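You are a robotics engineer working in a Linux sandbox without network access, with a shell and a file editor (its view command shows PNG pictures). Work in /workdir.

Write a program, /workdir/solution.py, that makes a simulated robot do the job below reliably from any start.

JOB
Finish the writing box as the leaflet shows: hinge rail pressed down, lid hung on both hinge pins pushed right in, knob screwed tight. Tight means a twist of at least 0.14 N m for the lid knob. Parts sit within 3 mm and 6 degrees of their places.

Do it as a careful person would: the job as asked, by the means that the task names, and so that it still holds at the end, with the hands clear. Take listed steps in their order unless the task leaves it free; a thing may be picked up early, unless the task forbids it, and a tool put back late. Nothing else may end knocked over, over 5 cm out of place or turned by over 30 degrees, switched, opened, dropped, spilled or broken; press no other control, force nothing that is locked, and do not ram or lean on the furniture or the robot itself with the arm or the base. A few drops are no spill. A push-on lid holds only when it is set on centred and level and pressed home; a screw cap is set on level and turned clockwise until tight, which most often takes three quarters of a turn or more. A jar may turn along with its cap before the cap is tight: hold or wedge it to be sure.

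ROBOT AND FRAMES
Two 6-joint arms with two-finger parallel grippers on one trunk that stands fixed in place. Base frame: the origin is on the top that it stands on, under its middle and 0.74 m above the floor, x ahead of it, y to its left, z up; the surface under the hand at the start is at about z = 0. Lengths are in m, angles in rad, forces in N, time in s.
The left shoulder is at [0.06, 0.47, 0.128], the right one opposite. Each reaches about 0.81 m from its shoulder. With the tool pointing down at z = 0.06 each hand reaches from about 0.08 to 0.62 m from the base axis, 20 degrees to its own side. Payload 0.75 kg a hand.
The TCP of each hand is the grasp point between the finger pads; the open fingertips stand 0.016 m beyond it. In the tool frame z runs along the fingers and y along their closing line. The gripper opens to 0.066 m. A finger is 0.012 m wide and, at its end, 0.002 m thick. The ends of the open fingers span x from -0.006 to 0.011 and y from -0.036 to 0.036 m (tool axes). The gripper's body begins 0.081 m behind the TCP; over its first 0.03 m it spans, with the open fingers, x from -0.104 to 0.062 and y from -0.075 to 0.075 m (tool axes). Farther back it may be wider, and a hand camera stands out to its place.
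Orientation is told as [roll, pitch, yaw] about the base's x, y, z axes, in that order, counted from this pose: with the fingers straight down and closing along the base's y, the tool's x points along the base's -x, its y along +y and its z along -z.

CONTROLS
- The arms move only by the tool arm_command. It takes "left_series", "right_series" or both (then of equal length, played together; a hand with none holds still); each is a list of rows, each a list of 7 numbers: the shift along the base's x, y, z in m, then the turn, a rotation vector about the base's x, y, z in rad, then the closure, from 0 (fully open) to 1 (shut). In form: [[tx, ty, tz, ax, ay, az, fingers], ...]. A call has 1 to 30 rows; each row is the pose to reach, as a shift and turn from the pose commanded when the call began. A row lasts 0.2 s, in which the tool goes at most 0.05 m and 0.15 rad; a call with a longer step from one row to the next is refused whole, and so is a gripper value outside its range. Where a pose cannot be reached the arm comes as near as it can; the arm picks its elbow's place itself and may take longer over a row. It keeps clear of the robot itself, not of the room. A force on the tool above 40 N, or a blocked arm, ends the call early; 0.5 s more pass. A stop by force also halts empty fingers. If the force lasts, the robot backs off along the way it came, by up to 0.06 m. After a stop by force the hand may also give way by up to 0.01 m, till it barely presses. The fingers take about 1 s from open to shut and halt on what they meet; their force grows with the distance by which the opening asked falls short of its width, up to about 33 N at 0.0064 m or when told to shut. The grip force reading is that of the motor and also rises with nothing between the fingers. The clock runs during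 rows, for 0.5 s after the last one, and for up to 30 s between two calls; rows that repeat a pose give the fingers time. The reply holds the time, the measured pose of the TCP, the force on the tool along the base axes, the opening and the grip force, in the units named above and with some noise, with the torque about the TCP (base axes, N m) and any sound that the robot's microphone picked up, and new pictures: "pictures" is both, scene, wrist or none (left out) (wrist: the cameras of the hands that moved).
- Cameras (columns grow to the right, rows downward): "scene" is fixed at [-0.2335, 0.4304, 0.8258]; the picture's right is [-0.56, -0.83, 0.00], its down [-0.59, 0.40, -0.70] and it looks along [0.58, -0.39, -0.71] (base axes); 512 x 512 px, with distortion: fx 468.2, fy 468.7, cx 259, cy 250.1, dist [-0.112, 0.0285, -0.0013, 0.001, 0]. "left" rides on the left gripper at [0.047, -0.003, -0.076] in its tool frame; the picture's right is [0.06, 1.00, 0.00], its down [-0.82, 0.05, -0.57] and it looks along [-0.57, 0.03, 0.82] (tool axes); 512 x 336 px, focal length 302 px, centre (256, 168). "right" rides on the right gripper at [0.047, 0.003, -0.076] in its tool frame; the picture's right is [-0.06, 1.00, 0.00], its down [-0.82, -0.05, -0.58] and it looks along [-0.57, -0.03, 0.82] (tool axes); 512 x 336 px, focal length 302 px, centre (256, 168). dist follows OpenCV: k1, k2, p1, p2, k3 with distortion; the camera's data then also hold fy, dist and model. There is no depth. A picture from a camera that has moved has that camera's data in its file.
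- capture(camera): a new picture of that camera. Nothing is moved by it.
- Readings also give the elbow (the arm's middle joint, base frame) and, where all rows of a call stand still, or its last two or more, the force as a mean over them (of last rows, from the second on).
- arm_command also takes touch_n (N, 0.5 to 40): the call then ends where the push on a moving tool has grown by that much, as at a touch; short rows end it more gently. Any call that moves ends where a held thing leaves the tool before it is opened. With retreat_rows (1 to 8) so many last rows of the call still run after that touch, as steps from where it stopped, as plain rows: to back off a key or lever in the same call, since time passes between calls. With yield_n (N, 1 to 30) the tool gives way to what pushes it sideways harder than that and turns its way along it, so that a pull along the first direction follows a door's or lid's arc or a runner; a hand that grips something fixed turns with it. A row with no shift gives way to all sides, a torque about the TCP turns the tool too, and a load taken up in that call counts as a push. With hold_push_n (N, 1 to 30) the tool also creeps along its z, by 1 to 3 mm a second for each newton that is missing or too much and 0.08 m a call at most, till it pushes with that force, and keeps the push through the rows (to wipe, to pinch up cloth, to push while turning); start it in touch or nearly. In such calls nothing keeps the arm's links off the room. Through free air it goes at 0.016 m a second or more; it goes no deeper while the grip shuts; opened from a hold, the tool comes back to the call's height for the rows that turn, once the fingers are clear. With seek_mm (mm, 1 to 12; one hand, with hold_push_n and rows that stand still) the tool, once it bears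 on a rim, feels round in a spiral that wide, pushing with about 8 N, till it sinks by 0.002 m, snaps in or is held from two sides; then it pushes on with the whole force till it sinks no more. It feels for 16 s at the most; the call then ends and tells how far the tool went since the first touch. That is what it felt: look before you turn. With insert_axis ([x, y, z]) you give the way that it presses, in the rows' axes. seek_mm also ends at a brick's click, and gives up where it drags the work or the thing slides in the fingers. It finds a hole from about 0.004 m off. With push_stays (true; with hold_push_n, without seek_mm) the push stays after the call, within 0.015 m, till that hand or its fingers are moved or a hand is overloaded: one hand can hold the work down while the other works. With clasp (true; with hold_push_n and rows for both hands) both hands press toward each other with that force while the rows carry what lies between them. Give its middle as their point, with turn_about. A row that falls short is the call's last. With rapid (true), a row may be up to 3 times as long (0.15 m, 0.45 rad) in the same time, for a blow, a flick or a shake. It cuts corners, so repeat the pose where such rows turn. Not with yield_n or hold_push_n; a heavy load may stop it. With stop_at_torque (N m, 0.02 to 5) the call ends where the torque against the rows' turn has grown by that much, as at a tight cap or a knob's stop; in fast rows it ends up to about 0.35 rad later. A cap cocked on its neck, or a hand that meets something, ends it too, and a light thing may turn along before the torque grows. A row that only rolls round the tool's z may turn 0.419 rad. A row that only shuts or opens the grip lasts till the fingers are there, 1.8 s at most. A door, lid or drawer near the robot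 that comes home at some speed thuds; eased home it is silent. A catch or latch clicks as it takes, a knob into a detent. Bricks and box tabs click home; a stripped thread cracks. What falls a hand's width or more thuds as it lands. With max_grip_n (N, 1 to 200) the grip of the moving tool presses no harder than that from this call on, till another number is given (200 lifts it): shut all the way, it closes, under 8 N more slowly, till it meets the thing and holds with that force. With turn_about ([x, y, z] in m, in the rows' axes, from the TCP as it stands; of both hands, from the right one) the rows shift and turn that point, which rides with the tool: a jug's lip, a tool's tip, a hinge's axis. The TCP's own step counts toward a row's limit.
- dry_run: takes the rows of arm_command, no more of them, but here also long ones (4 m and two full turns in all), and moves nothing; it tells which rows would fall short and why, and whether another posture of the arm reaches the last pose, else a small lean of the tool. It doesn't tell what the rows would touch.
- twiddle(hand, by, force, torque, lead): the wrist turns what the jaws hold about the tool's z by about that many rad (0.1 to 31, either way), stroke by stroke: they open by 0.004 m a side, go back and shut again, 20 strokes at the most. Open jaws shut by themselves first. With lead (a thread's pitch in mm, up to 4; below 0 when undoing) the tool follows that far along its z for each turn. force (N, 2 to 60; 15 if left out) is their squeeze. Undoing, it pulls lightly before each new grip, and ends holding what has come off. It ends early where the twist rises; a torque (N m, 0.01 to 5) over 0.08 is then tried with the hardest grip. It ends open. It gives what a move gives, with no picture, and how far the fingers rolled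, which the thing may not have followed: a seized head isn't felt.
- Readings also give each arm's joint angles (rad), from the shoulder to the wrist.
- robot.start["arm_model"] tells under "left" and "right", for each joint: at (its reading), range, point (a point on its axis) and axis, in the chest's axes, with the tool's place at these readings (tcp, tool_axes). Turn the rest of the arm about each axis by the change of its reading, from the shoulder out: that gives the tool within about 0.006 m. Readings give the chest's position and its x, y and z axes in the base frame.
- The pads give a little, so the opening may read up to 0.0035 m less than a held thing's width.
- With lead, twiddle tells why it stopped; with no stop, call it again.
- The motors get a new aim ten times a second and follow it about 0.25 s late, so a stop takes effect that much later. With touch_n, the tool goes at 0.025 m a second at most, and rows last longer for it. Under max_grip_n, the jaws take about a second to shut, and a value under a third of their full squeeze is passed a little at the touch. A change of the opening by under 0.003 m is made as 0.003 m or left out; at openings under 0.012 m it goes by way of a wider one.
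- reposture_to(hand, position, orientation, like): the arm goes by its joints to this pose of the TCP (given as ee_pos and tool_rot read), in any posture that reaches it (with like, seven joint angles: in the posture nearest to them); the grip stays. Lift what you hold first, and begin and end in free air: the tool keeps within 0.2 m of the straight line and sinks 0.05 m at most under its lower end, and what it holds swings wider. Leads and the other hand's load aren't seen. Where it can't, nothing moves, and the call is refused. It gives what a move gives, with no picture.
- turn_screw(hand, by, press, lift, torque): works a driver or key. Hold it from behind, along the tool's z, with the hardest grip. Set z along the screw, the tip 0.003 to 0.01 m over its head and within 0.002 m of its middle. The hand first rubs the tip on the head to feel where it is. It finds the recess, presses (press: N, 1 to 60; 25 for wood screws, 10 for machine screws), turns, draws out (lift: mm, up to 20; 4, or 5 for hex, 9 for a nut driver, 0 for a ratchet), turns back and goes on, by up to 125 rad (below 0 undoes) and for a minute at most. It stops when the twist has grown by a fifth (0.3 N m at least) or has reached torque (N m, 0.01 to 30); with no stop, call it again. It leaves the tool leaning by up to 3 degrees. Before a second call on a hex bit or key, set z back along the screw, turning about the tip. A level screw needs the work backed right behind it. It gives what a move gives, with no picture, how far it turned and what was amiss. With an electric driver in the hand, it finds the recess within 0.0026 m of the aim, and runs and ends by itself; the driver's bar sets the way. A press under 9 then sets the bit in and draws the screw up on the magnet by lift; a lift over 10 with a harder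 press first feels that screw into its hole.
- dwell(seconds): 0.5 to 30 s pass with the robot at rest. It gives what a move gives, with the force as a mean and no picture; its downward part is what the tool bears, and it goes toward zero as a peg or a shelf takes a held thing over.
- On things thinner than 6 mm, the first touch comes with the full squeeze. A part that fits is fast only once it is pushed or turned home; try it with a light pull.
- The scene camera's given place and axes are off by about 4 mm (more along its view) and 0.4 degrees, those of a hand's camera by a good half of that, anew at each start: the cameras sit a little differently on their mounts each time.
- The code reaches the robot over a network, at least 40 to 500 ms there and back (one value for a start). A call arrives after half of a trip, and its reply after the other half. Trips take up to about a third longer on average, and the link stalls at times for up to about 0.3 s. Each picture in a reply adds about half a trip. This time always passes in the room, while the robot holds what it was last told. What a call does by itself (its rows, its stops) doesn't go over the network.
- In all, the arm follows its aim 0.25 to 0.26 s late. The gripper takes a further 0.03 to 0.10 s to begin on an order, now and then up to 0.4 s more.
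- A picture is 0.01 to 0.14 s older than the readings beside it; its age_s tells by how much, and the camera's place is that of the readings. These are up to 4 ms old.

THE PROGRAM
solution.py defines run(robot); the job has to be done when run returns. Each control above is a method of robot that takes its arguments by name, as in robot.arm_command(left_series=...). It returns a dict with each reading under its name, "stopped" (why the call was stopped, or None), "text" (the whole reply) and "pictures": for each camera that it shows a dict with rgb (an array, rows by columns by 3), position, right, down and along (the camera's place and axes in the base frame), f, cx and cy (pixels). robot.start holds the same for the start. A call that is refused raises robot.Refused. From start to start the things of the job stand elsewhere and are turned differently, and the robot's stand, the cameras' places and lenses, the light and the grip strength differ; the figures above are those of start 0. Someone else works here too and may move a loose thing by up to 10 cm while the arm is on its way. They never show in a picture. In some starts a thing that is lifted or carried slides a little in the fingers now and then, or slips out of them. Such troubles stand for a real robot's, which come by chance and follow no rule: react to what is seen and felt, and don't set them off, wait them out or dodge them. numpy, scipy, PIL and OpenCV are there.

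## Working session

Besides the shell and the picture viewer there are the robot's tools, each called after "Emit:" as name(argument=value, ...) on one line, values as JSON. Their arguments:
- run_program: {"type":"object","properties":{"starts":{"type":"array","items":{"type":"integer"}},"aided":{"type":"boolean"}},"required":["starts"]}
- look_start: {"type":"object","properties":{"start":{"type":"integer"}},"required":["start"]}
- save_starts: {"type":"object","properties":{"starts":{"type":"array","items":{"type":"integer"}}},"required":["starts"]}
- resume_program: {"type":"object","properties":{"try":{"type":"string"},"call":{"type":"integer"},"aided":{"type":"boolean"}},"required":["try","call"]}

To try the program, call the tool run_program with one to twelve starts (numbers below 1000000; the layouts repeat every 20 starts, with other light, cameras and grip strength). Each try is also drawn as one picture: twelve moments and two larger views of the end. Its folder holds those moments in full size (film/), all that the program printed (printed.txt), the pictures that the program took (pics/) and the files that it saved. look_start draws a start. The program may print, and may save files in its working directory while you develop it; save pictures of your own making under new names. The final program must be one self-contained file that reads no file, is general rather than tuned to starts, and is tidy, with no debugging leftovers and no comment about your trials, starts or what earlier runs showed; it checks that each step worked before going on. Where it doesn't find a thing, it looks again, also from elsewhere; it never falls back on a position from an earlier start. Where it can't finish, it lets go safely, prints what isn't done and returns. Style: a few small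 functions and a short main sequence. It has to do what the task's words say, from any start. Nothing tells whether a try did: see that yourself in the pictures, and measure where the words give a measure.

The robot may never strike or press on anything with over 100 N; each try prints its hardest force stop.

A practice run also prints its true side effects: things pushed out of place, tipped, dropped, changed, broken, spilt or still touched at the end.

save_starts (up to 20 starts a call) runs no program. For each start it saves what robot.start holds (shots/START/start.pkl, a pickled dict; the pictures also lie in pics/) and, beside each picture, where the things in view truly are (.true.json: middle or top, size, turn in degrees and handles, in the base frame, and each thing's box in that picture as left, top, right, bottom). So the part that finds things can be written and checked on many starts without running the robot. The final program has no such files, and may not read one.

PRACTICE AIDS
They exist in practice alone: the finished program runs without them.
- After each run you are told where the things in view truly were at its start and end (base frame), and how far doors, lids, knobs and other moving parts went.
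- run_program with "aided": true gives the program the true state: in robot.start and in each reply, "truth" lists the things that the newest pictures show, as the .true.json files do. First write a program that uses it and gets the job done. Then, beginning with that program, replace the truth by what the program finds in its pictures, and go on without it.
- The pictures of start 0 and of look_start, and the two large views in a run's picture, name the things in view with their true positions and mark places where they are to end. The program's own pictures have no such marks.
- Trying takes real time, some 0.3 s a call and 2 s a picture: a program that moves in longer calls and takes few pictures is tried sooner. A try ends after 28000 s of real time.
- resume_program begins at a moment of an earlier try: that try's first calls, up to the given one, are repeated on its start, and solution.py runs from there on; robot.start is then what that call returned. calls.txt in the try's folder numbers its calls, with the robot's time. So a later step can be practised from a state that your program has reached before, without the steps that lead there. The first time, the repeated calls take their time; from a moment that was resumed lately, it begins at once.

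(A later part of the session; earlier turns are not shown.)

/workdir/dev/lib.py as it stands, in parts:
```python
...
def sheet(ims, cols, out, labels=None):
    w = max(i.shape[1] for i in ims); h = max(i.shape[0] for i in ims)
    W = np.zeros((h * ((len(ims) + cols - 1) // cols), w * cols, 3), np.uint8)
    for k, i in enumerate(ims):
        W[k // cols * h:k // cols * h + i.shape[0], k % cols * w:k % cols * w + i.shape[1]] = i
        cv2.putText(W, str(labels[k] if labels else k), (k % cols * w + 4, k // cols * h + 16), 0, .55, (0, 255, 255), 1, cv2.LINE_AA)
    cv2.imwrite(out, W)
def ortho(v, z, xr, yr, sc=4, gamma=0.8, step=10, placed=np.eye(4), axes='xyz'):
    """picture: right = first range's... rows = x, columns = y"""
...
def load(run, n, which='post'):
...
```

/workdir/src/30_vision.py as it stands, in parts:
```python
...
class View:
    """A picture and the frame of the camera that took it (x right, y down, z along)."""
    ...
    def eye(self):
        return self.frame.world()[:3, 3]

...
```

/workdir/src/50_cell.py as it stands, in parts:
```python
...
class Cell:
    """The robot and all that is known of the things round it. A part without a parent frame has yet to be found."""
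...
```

View /workdir/pics/o2.png

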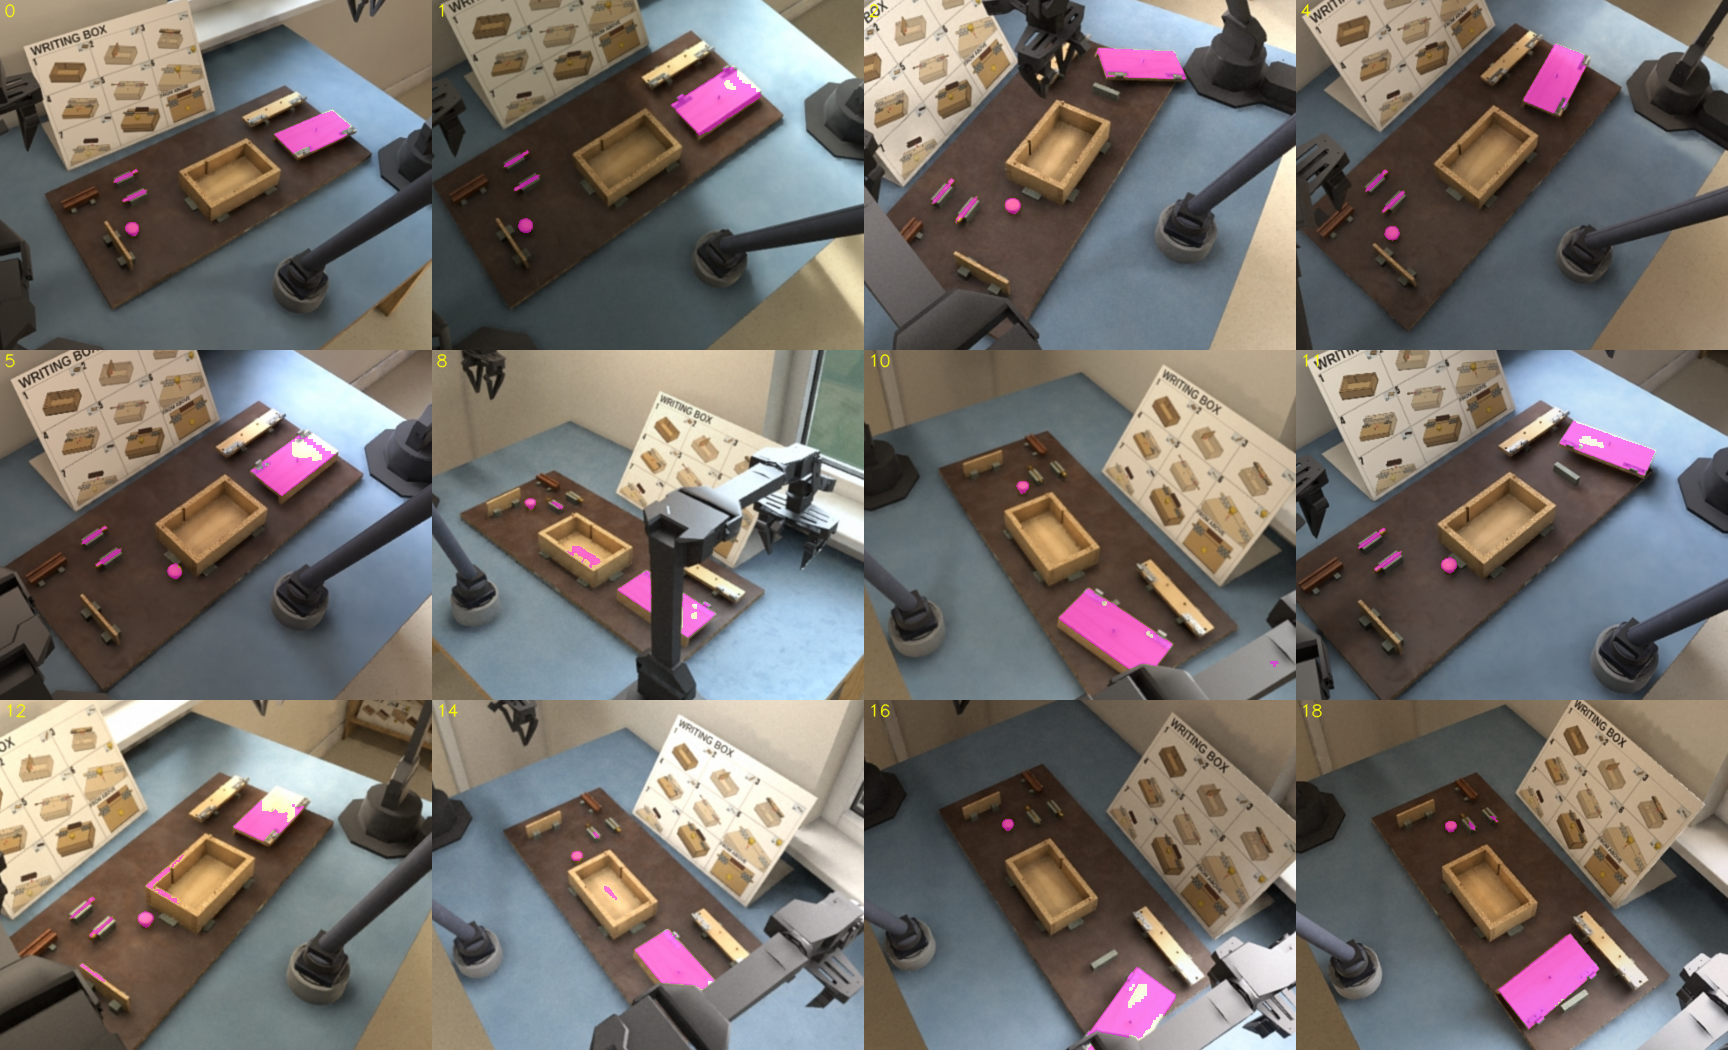

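```bash
cd /workdir && cat > /tmp/p.py <<'E'
import sys; sys.path.insert(0,'/workdir/dev')
from lib import *
ims=[]
for s in (0,5,17,9,2,6):
    class F: start=pickle.load(open(f'/workdir/shots/{s}/start.pkl','rb'))
    cell=Cell(F); v=View(cell.scene,F.start['pictures']['scene']); print(s,v.eye())
    ims.append(ortho(v,20,(-100,250),(-200,200),sc=1.3,step=50))
sheet(ims,3,'/workdir/pics/o.png')
E
python3 /tmp/p.py
```

```text
0 [-233.5  430.4  825.8]
5 [-195.   472.1  904.2]
17 [-296.  -631.2  715.7]
9 [  30.2 -538.4  945.3]
2 [-33.6 547.4 806.2]
6 [ 145.2 -719.2  718.3]
```

View /workdir/pics/o.png

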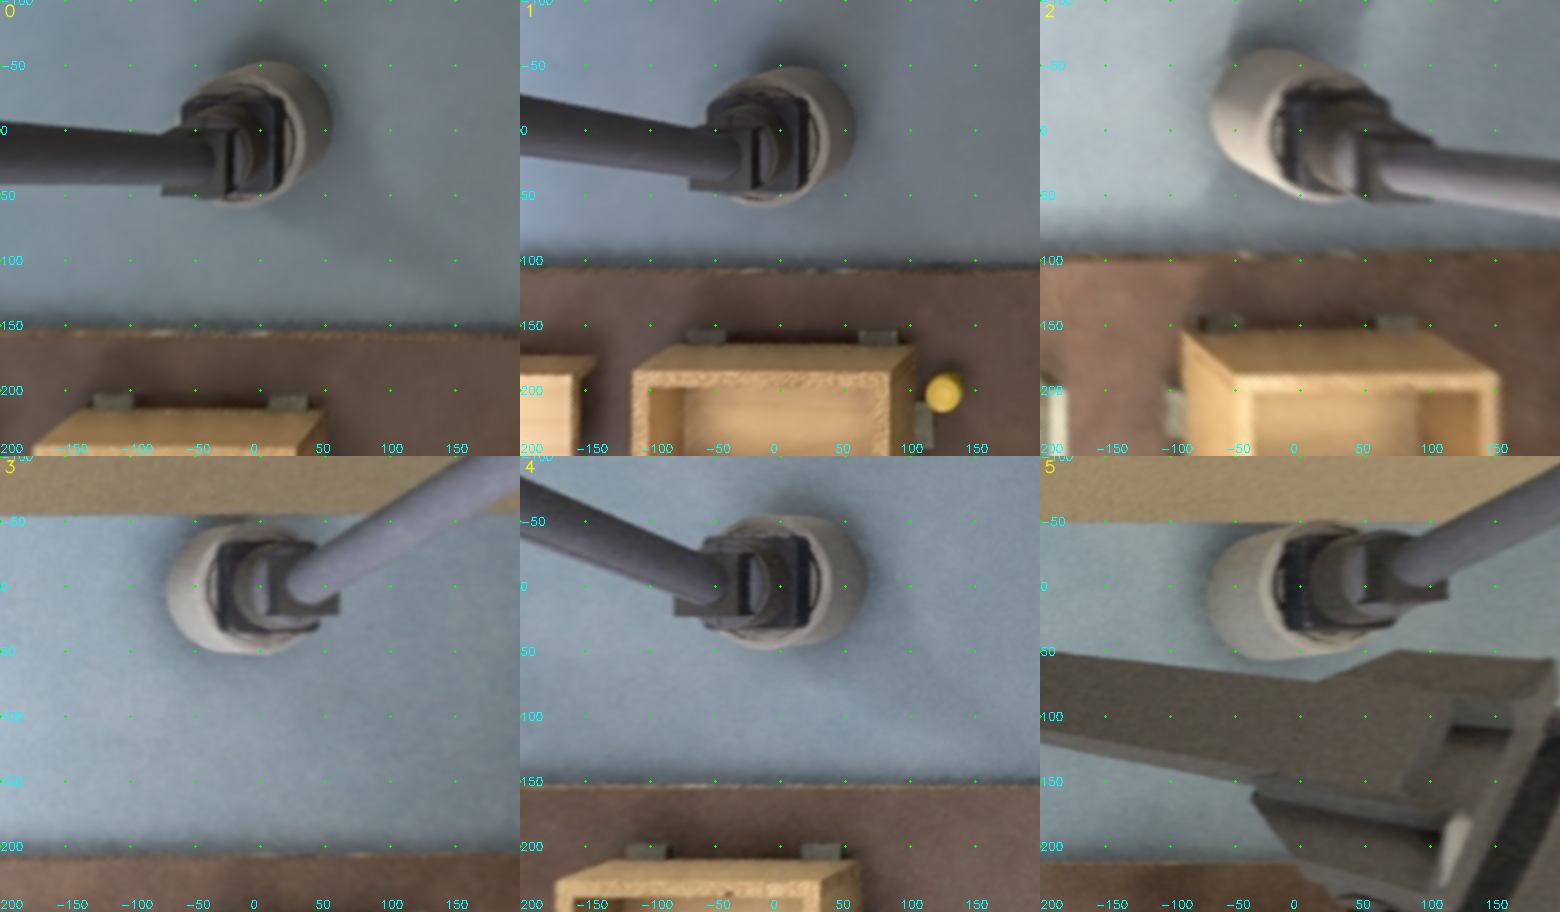

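View /workdir/runs/025_start1/film.png

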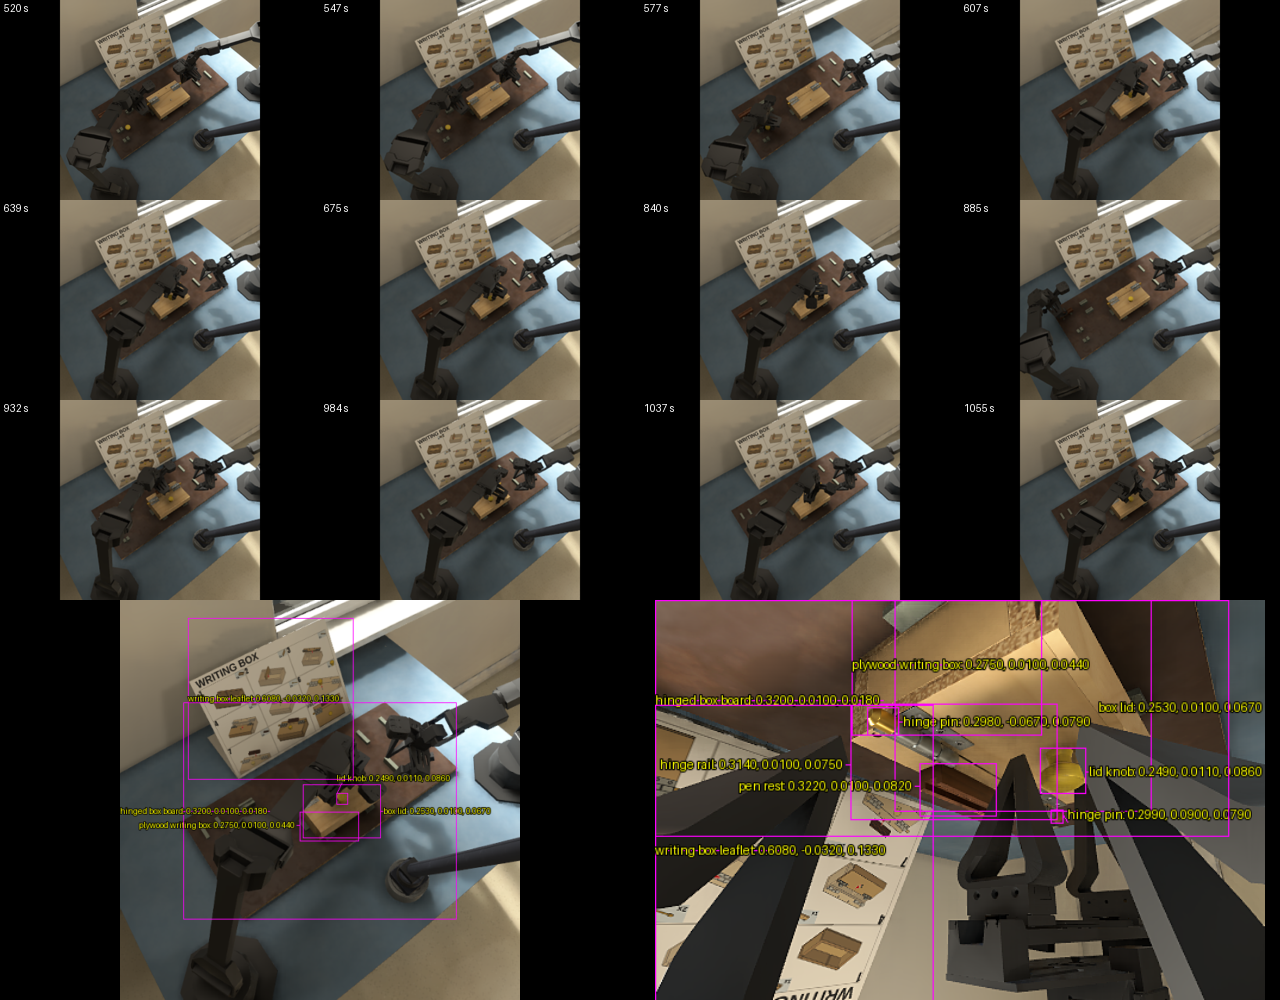

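```bash
cd /workdir && grep -hE "^(z |x |y |push|relax|align)|heard|(rail|lid|pin) moved" runs/014_*/log.txt | tail -22 | cut -c1-190; echo; grep -hE "^(z |x |y |push|relax|align)|heard|(rail|lid|pin) moved" runs/017_*/log.txt | tail -16| cut -c1-190; echo; grep -hE "^(z |x |y |push|relax|align)|heard|(rail|lid|pin) moved" runs/020_*/log.txt | tail -28| cut -c1-190; echo;  grep -hE "^(z |x |y |push|relax|align)|heard|(rail|lid|pin) moved" runs/022_*/log.txt | tail -12| cut -c1-190; grep -hE "^(z |x |y |push|relax|align)|heard" runs/025_*/log.txt | tail -12| cut -c1-190
```

```text
    hinge rail moved [ 0.67 -0.8   0.25  0.1  -0.16  0.14] sd [0.13 0.33 0.32 0.15 0.24 0.1 ] at [  66.87 -250.8    27.45    0.1    -0.16    0.14]
    hinge rail moved [ 0.12  0.22 -0.25  0.13 -0.03 -0.08] sd [0.09 0.25 0.2  0.1  0.2  0.06] at [  66.99 -250.58   27.19    0.23   -0.19    0.07]
    hinge rail moved [-0.46  0.63 -3.74  0.33  0.28 -0.08] sd [0.04 0.13 0.11 0.06 0.2  0.04] at [-22.87  -1.63  92.3    0.74   0.18  -0.01]
align err [-1.1  -1.63 -3.91 -1.05 -1.64 -1.62]
    hinge rail moved [ 0.   -0.01 -0.05  0.08 -0.06  0.06] sd [0.04 0.12 0.1  0.06 0.2  0.04] at [-22.01  -0.05  75.3    0.1   -0.19  -0.  ]
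align err [-0.21 -0.05 -0.79 -0.21 -0.05 -0.49]
z 8 hand [ -3.47   0.94  96.85  19.45 -19.97  88.82] F [ 0.3  1.1 -0.4] open 35.0 part [-21.82   0.94  75.84   0.52  -0.22   0.25]
z 6 hand [ -3.59  -0.65  92.7   19.15 -19.56  88.57] F [0.9 1.9 0.1] open 35.0 part [-21.99  -0.71  71.74   0.09  -0.09  -0.04]
z 4 hand [ -2.97  -0.39  92.47  19.03 -19.7   88.58] F [-1.9 -3.4 -1.1] open 35.0 part [-21.31  -0.44  71.45   0.1   -0.25  -0.06]
z 2 hand [ -3.43   0.04  92.2   19.23 -19.81  88.77] F [-1.2 -1.8  0.3] open 35.0 part [-21.78  -0.01  71.19   0.29  -0.24   0.16]
    hinge rail moved [ 0.02  0.07 -0.06 -0.2   0.02  0.05] sd [0.04 0.12 0.1  0.06 0.21 0.04] at [-21.77   0.12  71.05   0.12  -0.22   0.17]
push hand [ -3.85  -0.53  87.75  18.85 -19.51  88.79] F [1.39 2.88 5.46] open 35.0 part [-22.16  -0.66  66.67  -0.35  -0.26   0.16]
push hand [ -3.84  -0.51  86.77  18.93 -19.42  88.81] F [ 0.43  1.59 16.85] open 35.0 part [-22.19  -0.66  65.72  -0.35  -0.16   0.2 ]
   text call 103 heard: snap
push hand [ -3.64  -0.68  84.75  18.34 -19.51  88.98] F [ 2.25  5.71 22.39] open 35.0 part [-21.82  -0.96  63.56  -0.68  -0.61   0.23]
relax hand [ -3.65  -0.7   84.71  18.16 -19.52  88.97] F [-1.3 -1.2 -2.8] open 35.0 part [-21.79  -1.01  63.48  -0.79  -0.72   0.19]
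    hinge rail moved [-0.11  0.36  1.72  0.78  0.71 -0.12] sd [0.04 0.12 0.1  0.06 0.21 0.04] at [-21.64  -0.14  65.15   0.07   0.01   0.11]
    hinge rail moved [ 0.7  -0.35 -0.15 -0.09  0.1   0.02] sd [0.1  0.11 0.13 0.08 0.27 0.06] at [-21.53  -0.36  65.4   -0.03   0.32   0.12]

    lid moved [-0.2  -0.38  0.1   0.03 -0.22 -0.16] sd [0.05 0.06 0.08 0.06 0.11 0.05] at [-37.26  -1.22 106.8    0.36  -0.26  -0.28]
align err [-4.8  -1.22  1.36 -4.12 -1.22  2.24]
    lid moved [ 0.   -0.02 -0.03 -0.01  0.11 -0.04] sd [0.05 0.06 0.08 0.06 0.12 0.05] at [-34.31  -0.53  69.82  -0.27   0.2    0.09]
align err [-1.4  -0.53  1.15 -1.62 -0.53  0.5 ]
    lid moved [-0.01 -0.04 -0.03 -0.03  0.06 -0.02] sd [0.04 0.06 0.08 0.06 0.11 0.05] at [-32.7   -0.45  68.15  -0.02   0.08  -0.17]
align err [-0.1  -0.45 -0.83  0.31 -0.45 -0.88]
x -11 z 1 hand [-81.96   0.38  93.2    6.22 -10.86  60.03] F [ 0.8  1.9 -1.6] open 3.6 part [-32.05   0.53  67.39   0.1   -0.11   0.13]
x -11 z -1 hand [-82.05  -0.03  91.7    6.21 -10.87  60.01] F [-0.1 -0.2 -2.4] open 3.6 part [-32.14   0.11  65.9    0.1   -0.11   0.11]
x -7 z -1 hand [-79.87  -0.55  91.44   6.22 -10.75  60.09] F [-1.1 -3.  -2. ] open 3.6 part [-30.    -0.36  65.55   0.04  -0.02   0.19]
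x -3 z -1 hand [-76.53   0.01  91.37   6.41 -10.8   60.09] F [ 0.2  0.6 -1.2] open 3.6 part [-26.68   0.29  65.45   0.22   0.03   0.22]
x 0 z -1 hand [-72.7   -0.76  92.06   6.12 -10.71  59.94] F [-0.9 -4.9 -2.6] open 3.6 part [-22.83  -0.75  66.17  -0.05  -0.02   0.04]
x 2 z -1 hand [-71.35  -0.31  91.64   6.17 -10.98  60.02] F [-1.1 -2.1 -2. ] open 3.6 part [-21.38  -0.17  65.93   0.11  -0.22   0.11]
x 3 z -1 hand [-70.88  -0.67  91.91   6.28 -10.66  60.24] F [-1.5 -3.7 -3.7] open 3.6 part [-21.06  -0.34  65.94   0.04   0.07   0.35]
    lid moved [-0.13 -0.15 -0.22 -0.15  0.15 -0.09] sd [0.05 0.07 0.09 0.06 0.12 0.06] at [-21.2   -0.46  65.73  -0.14   0.2    0.12]
relax hand [-70.41  -0.3   92.21   6.23 -10.67  60.05] F [ 0.1  2.1 -3.2] open 3.6 part [-20.7   -0.31  66.03  -0.14   0.2    0.07]
    lid moved [-0.46 -0.55 -1.53 -0.05 -0.01  0.14] sd [0.08 0.08 0.12 0.07 0.14 0.06] at [-21.09  -0.54  65.07   0.01   0.09   0.14]

    left pin moved [ 0.24  0.61  0.4  -0.39 -0.    0.19] sd [0.08 0.41 0.45 0.25 0.3  0.18] at [ 30.64 217.01  33.7   -0.39  -0.     0.19]
    left pin moved [ 0.02 -0.43 -0.04 -0.15 -0.   -0.22] sd [0.06 0.35 0.36 0.22 0.3  0.14] at [ 30.67 216.58  33.67  -0.54  -0.    -0.04]
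    left pin moved [-0.94 -0.21 -0.46 -0.31  0.02  0.02] sd [0.06 0.23 0.15 0.22 0.99 0.15] at [-24.4  165.29  79.16  -0.23   0.12  -0.13]
align err [-2.71  0.59 -0.14 -2.65  0.59 -0.26]
    left pin moved [-0.02 -0.11 -0.11 -0.1   0.01 -0.03] sd [0.06 0.22 0.15 0.22 0.99 0.15] at [-21.59 147.76  79.14  -0.27   0.19  -0.24]
align err [ 0.01  1.07 -0.13  0.13  1.07 -0.26]
    left pin moved [-0.01  0.06  0.04  0.11  0.04 -0.05] sd [0.06 0.24 0.17 0.24 0.99 0.16] at [-21.93 146.95  79.62   0.1   -0.08  -0.17]
align err [-0.28  0.25  0.03 -0.19  0.25  0.08]
y 45 hand [-21.78 151.1   89.75 -21.67 -21.98 -88.34] F [0.4 0.  0.2] open 8.6 part [-21.7  140.61  79.44  -0.07  -0.06   0.06]
y 41 hand [-22.11 147.37  88.94 -21.44 -21.84 -88.09] F [-0.7  1.4 -0.7] open 8.6 part [-21.98 136.92  78.59   0.15  -0.05   0.34]
y 37 hand [-22.51 142.14  89.13 -21.81 -21.64 -88.  ] F [-0.2  0.7 -1. ] open 8.6 part [-22.45 131.67  78.8    0.04   0.32   0.32]
y 33 hand [-22.32 138.93  89.33 -21.76 -21.71 -88.09] F [-0.3  1.6 -1.2] open 8.6 part [-22.26 128.46  79.     0.04   0.22   0.26]
y 29 hand [-22.14 135.41  88.82 -21.68 -21.61 -88.11] F [-2.2  1.7 -1.3] open 8.6 part [-22.08 124.96  78.47   0.15   0.23   0.26]
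y 25 hand [-22.15 131.09  88.91 -21.7  -21.6  -88.16] F [-0.9  0.9 -0.5] open 8.6 part [-22.1  120.64  78.56   0.14   0.23   0.2 ]
y 21 hand [-21.35 127.1   88.71 -21.65 -21.86 -88.42] F [-0.1  0.3 -0.3] open 8.6 part [-21.29 116.63  78.38   0.03  -0.02  -0.02]
y 17 hand [-21.97 124.08  88.5  -21.44 -21.99 -88.37] F [-1.6  1.7 -0.5] open 8.6 part [-21.86 113.62  78.17   0.08  -0.21   0.09]
y 13 hand [-21.37 120.37  88.6  -21.66 -21.84 -88.21] F [-2.   1.7 -2.2] open 8.6 part [-21.29 109.9   78.27   0.02   0.05   0.18]
y 10 hand [-21.58 118.16  88.59 -21.69 -21.79 -87.95] F [-1.9  2.4 -3.5] open 8.6 part [-21.48 107.69  78.27   0.02   0.16   0.41]
y 7 hand [-20.38 117.37  88.59 -21.61 -21.82 -88.32] F [-3.8  6.6 -0.7] open 8.6 part [-20.31 106.91  78.25   0.07   0.     0.09]
    left pin moved [-0.06 -0.12  0.2  -1.34 -0.03 -0.36] sd [0.08 0.28 0.16 1.23 1.97 0.47] at [-21.03 107.02  78.74  -1.21  -0.05  -0.2 ]
push hand [-21.44 116.49  89.39 -21.71 -21.9  -88.46] F [ 0.49  2.29 -1.95] open 8.6 part [-21.46 105.89  79.28  -1.38  -0.05  -0.43]
    left pin moved [ 0.04  0.3  -0.06  0.3   0.15  0.57] sd [0.08 0.24 0.16 0.89 1.96 0.51] at [-21.15 106.07  79.31  -1.07   0.     0.19]
push hand [-22.67 113.59  90.6  -22.25 -22.3  -88.07] F [-0.35  3.57 -3.39] open 8.6 part [-22.63 103.17  80.54  -1.69   0.27   0.41]
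    left pin moved [-0.02  0.11 -0.01  1.09  0.22 -0.32] sd [0.09 0.23 0.15 0.98 1.96 0.64] at [-22.24 103.37  80.03  -0.78   0.48   0.15]
relax hand [-22.16 112.83  90.39 -22.36 -22.91 -88.23] F [ 0.7 -1.5 -1. ] open 8.6 part [-22.1  102.45  80.39  -1.06   0.13  -0.06]

    right pin moved [-0.1   0.44  0.5  -0.23 -0.02 -0.35] sd [0.09 0.28 0.21 0.25 1.   0.2 ] at [ -21.16 -147.57   80.68   -0.04   -0.3   179.65]
align err [ 0.94 -0.87  1.34  0.76 -0.87  1.24]
    right pin moved [-0.03  0.71  0.08 -0.33 -0.03 -0.18] sd [0.07 0.29 0.22 0.25 1.   0.15] at [ -21.64 -147.18   79.88   -0.01   -0.45  179.59]
align err [ 0.51 -0.48  0.62  0.31 -0.48  0.48]
y 45 hand [ -20.67 -146.89   93.2    19.88  -20.03   88.08] F [ 1.5  0.8 -0.6] open 8.5 part [ -20.58 -140.33   80.28   -0.23   -0.02  179.54]
y 37 hand [ -20.9  -139.78   92.9    19.89  -19.97   88.2 ] F [1.3 1.3 0.5] open 8.5 part [ -20.82 -133.23   79.97   -0.2     0.04  179.66]
y 29 hand [ -20.46 -131.03   92.58   19.94  -20.01   88.08] F [ 0.5  0.9 -1. ] open 8.5 part [ -20.38 -124.47   79.65   -0.15   -0.06  179.55]
y 21 hand [ -20.34 -123.04   92.18   20.05  -20.04   88.18] F [ 0.9  1.2 -0.4] open 8.5 part [ -20.27 -116.46   79.27   -0.11   -0.18  179.67]
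y 13 hand [ -20.67 -115.95   92.37   20.    -19.99   88.08] F [ 1.5  0.8 -1.5] open 8.5 part [ -20.6  -109.38   79.45   -0.07   -0.1   179.56]
y 8 hand [ -20.63 -110.24   92.29   19.99  -19.95   88.09] F [ 1.1  0.  -0.4] open 8.5 part [ -20.56 -103.68   79.37   -0.05   -0.05  179.57]
y 4 hand [ -20.44 -106.03   92.2    19.86  -19.85   88.  ] F [ 1.1  0.1 -1. ] open 8.5 part [-20.36 -99.5   79.26  -0.04   0.18 179.47]
    right pin moved [1.65 0.77 0.09 0.25 0.01 0.19] sd [0.12 0.25 0.18 0.9  1.   0.8 ] at [-21.62 -99.77  79.52  -0.36   0.39 179.55]
align err [-0.34 -0.47  0.72 -0.27 -0.47  0.54]
align err [ 0.75 -0.18  0.36  0.83 -0.18  0.02]
align err [-0.08  0.18 -0.1  -0.03  0.18 -0.13]
z 6 hand [  1.69   0.11 102.   -15.21 -16.63 -89.42] F [ 1.  -1.8 -0.5] open 18.8 part [ 1.86 -1.24 81.31 -0.25 -0.07 -0.11]
z 4 hand [  1.99   1.3   98.66 -14.76 -16.42 -89.16] F [ 0.2 -0.1 -1.1] open 18.8 part [ 2.2   0.09 77.96  0.15 -0.18  0.22]
z 2 hand [  2.82   1.21  97.66 -14.93 -16.54 -89.36] F [-1.6  0.4 -0.2] open 18.8 part [ 3.03 -0.05 76.96 -0.02 -0.18 -0.  ]
z 0 hand [  2.63   1.31  96.05 -14.92 -16.55 -89.36] F [-0.1  0.3 -1.2] open 18.8 part [ 2.84  0.04 75.36 -0.02 -0.18  0.  ]
z -2 hand [  2.66   1.01  94.66 -15.08 -16.76 -89.48] F [-0.2  1.9 -0.1] open 18.8 part [ 2.89 -0.33 73.97 -0.25 -0.24 -0.14]
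z -4 hand [  2.78   0.62  94.47 -15.24 -16.85 -89.36] F [-1.1  0.6 -0.3] open 18.8 part [ 2.99 -0.79 73.78 -0.42 -0.18 -0.05]
z -6 hand [  2.79   0.62  94.18 -15.2  -17.08 -89.31] F [0.2 0.1 3.7] open 18.8 part [ 3.05 -0.83 73.5  -0.54 -0.34  0.02]
z -8 hand [  2.79   0.82  94.19 -15.24 -17.12 -89.3 ] F [-1.5  1.6  5.6] open 18.8 part [ 3.06 -0.65 73.51 -0.59 -0.34  0.02]
z -10 hand [  2.8    0.62  94.2  -15.26 -17.29 -89.38] F [-0.4  4.  10.8] open 18.8 part [ 3.11 -0.89 73.52 -0.71 -0.45 -0.06]
```

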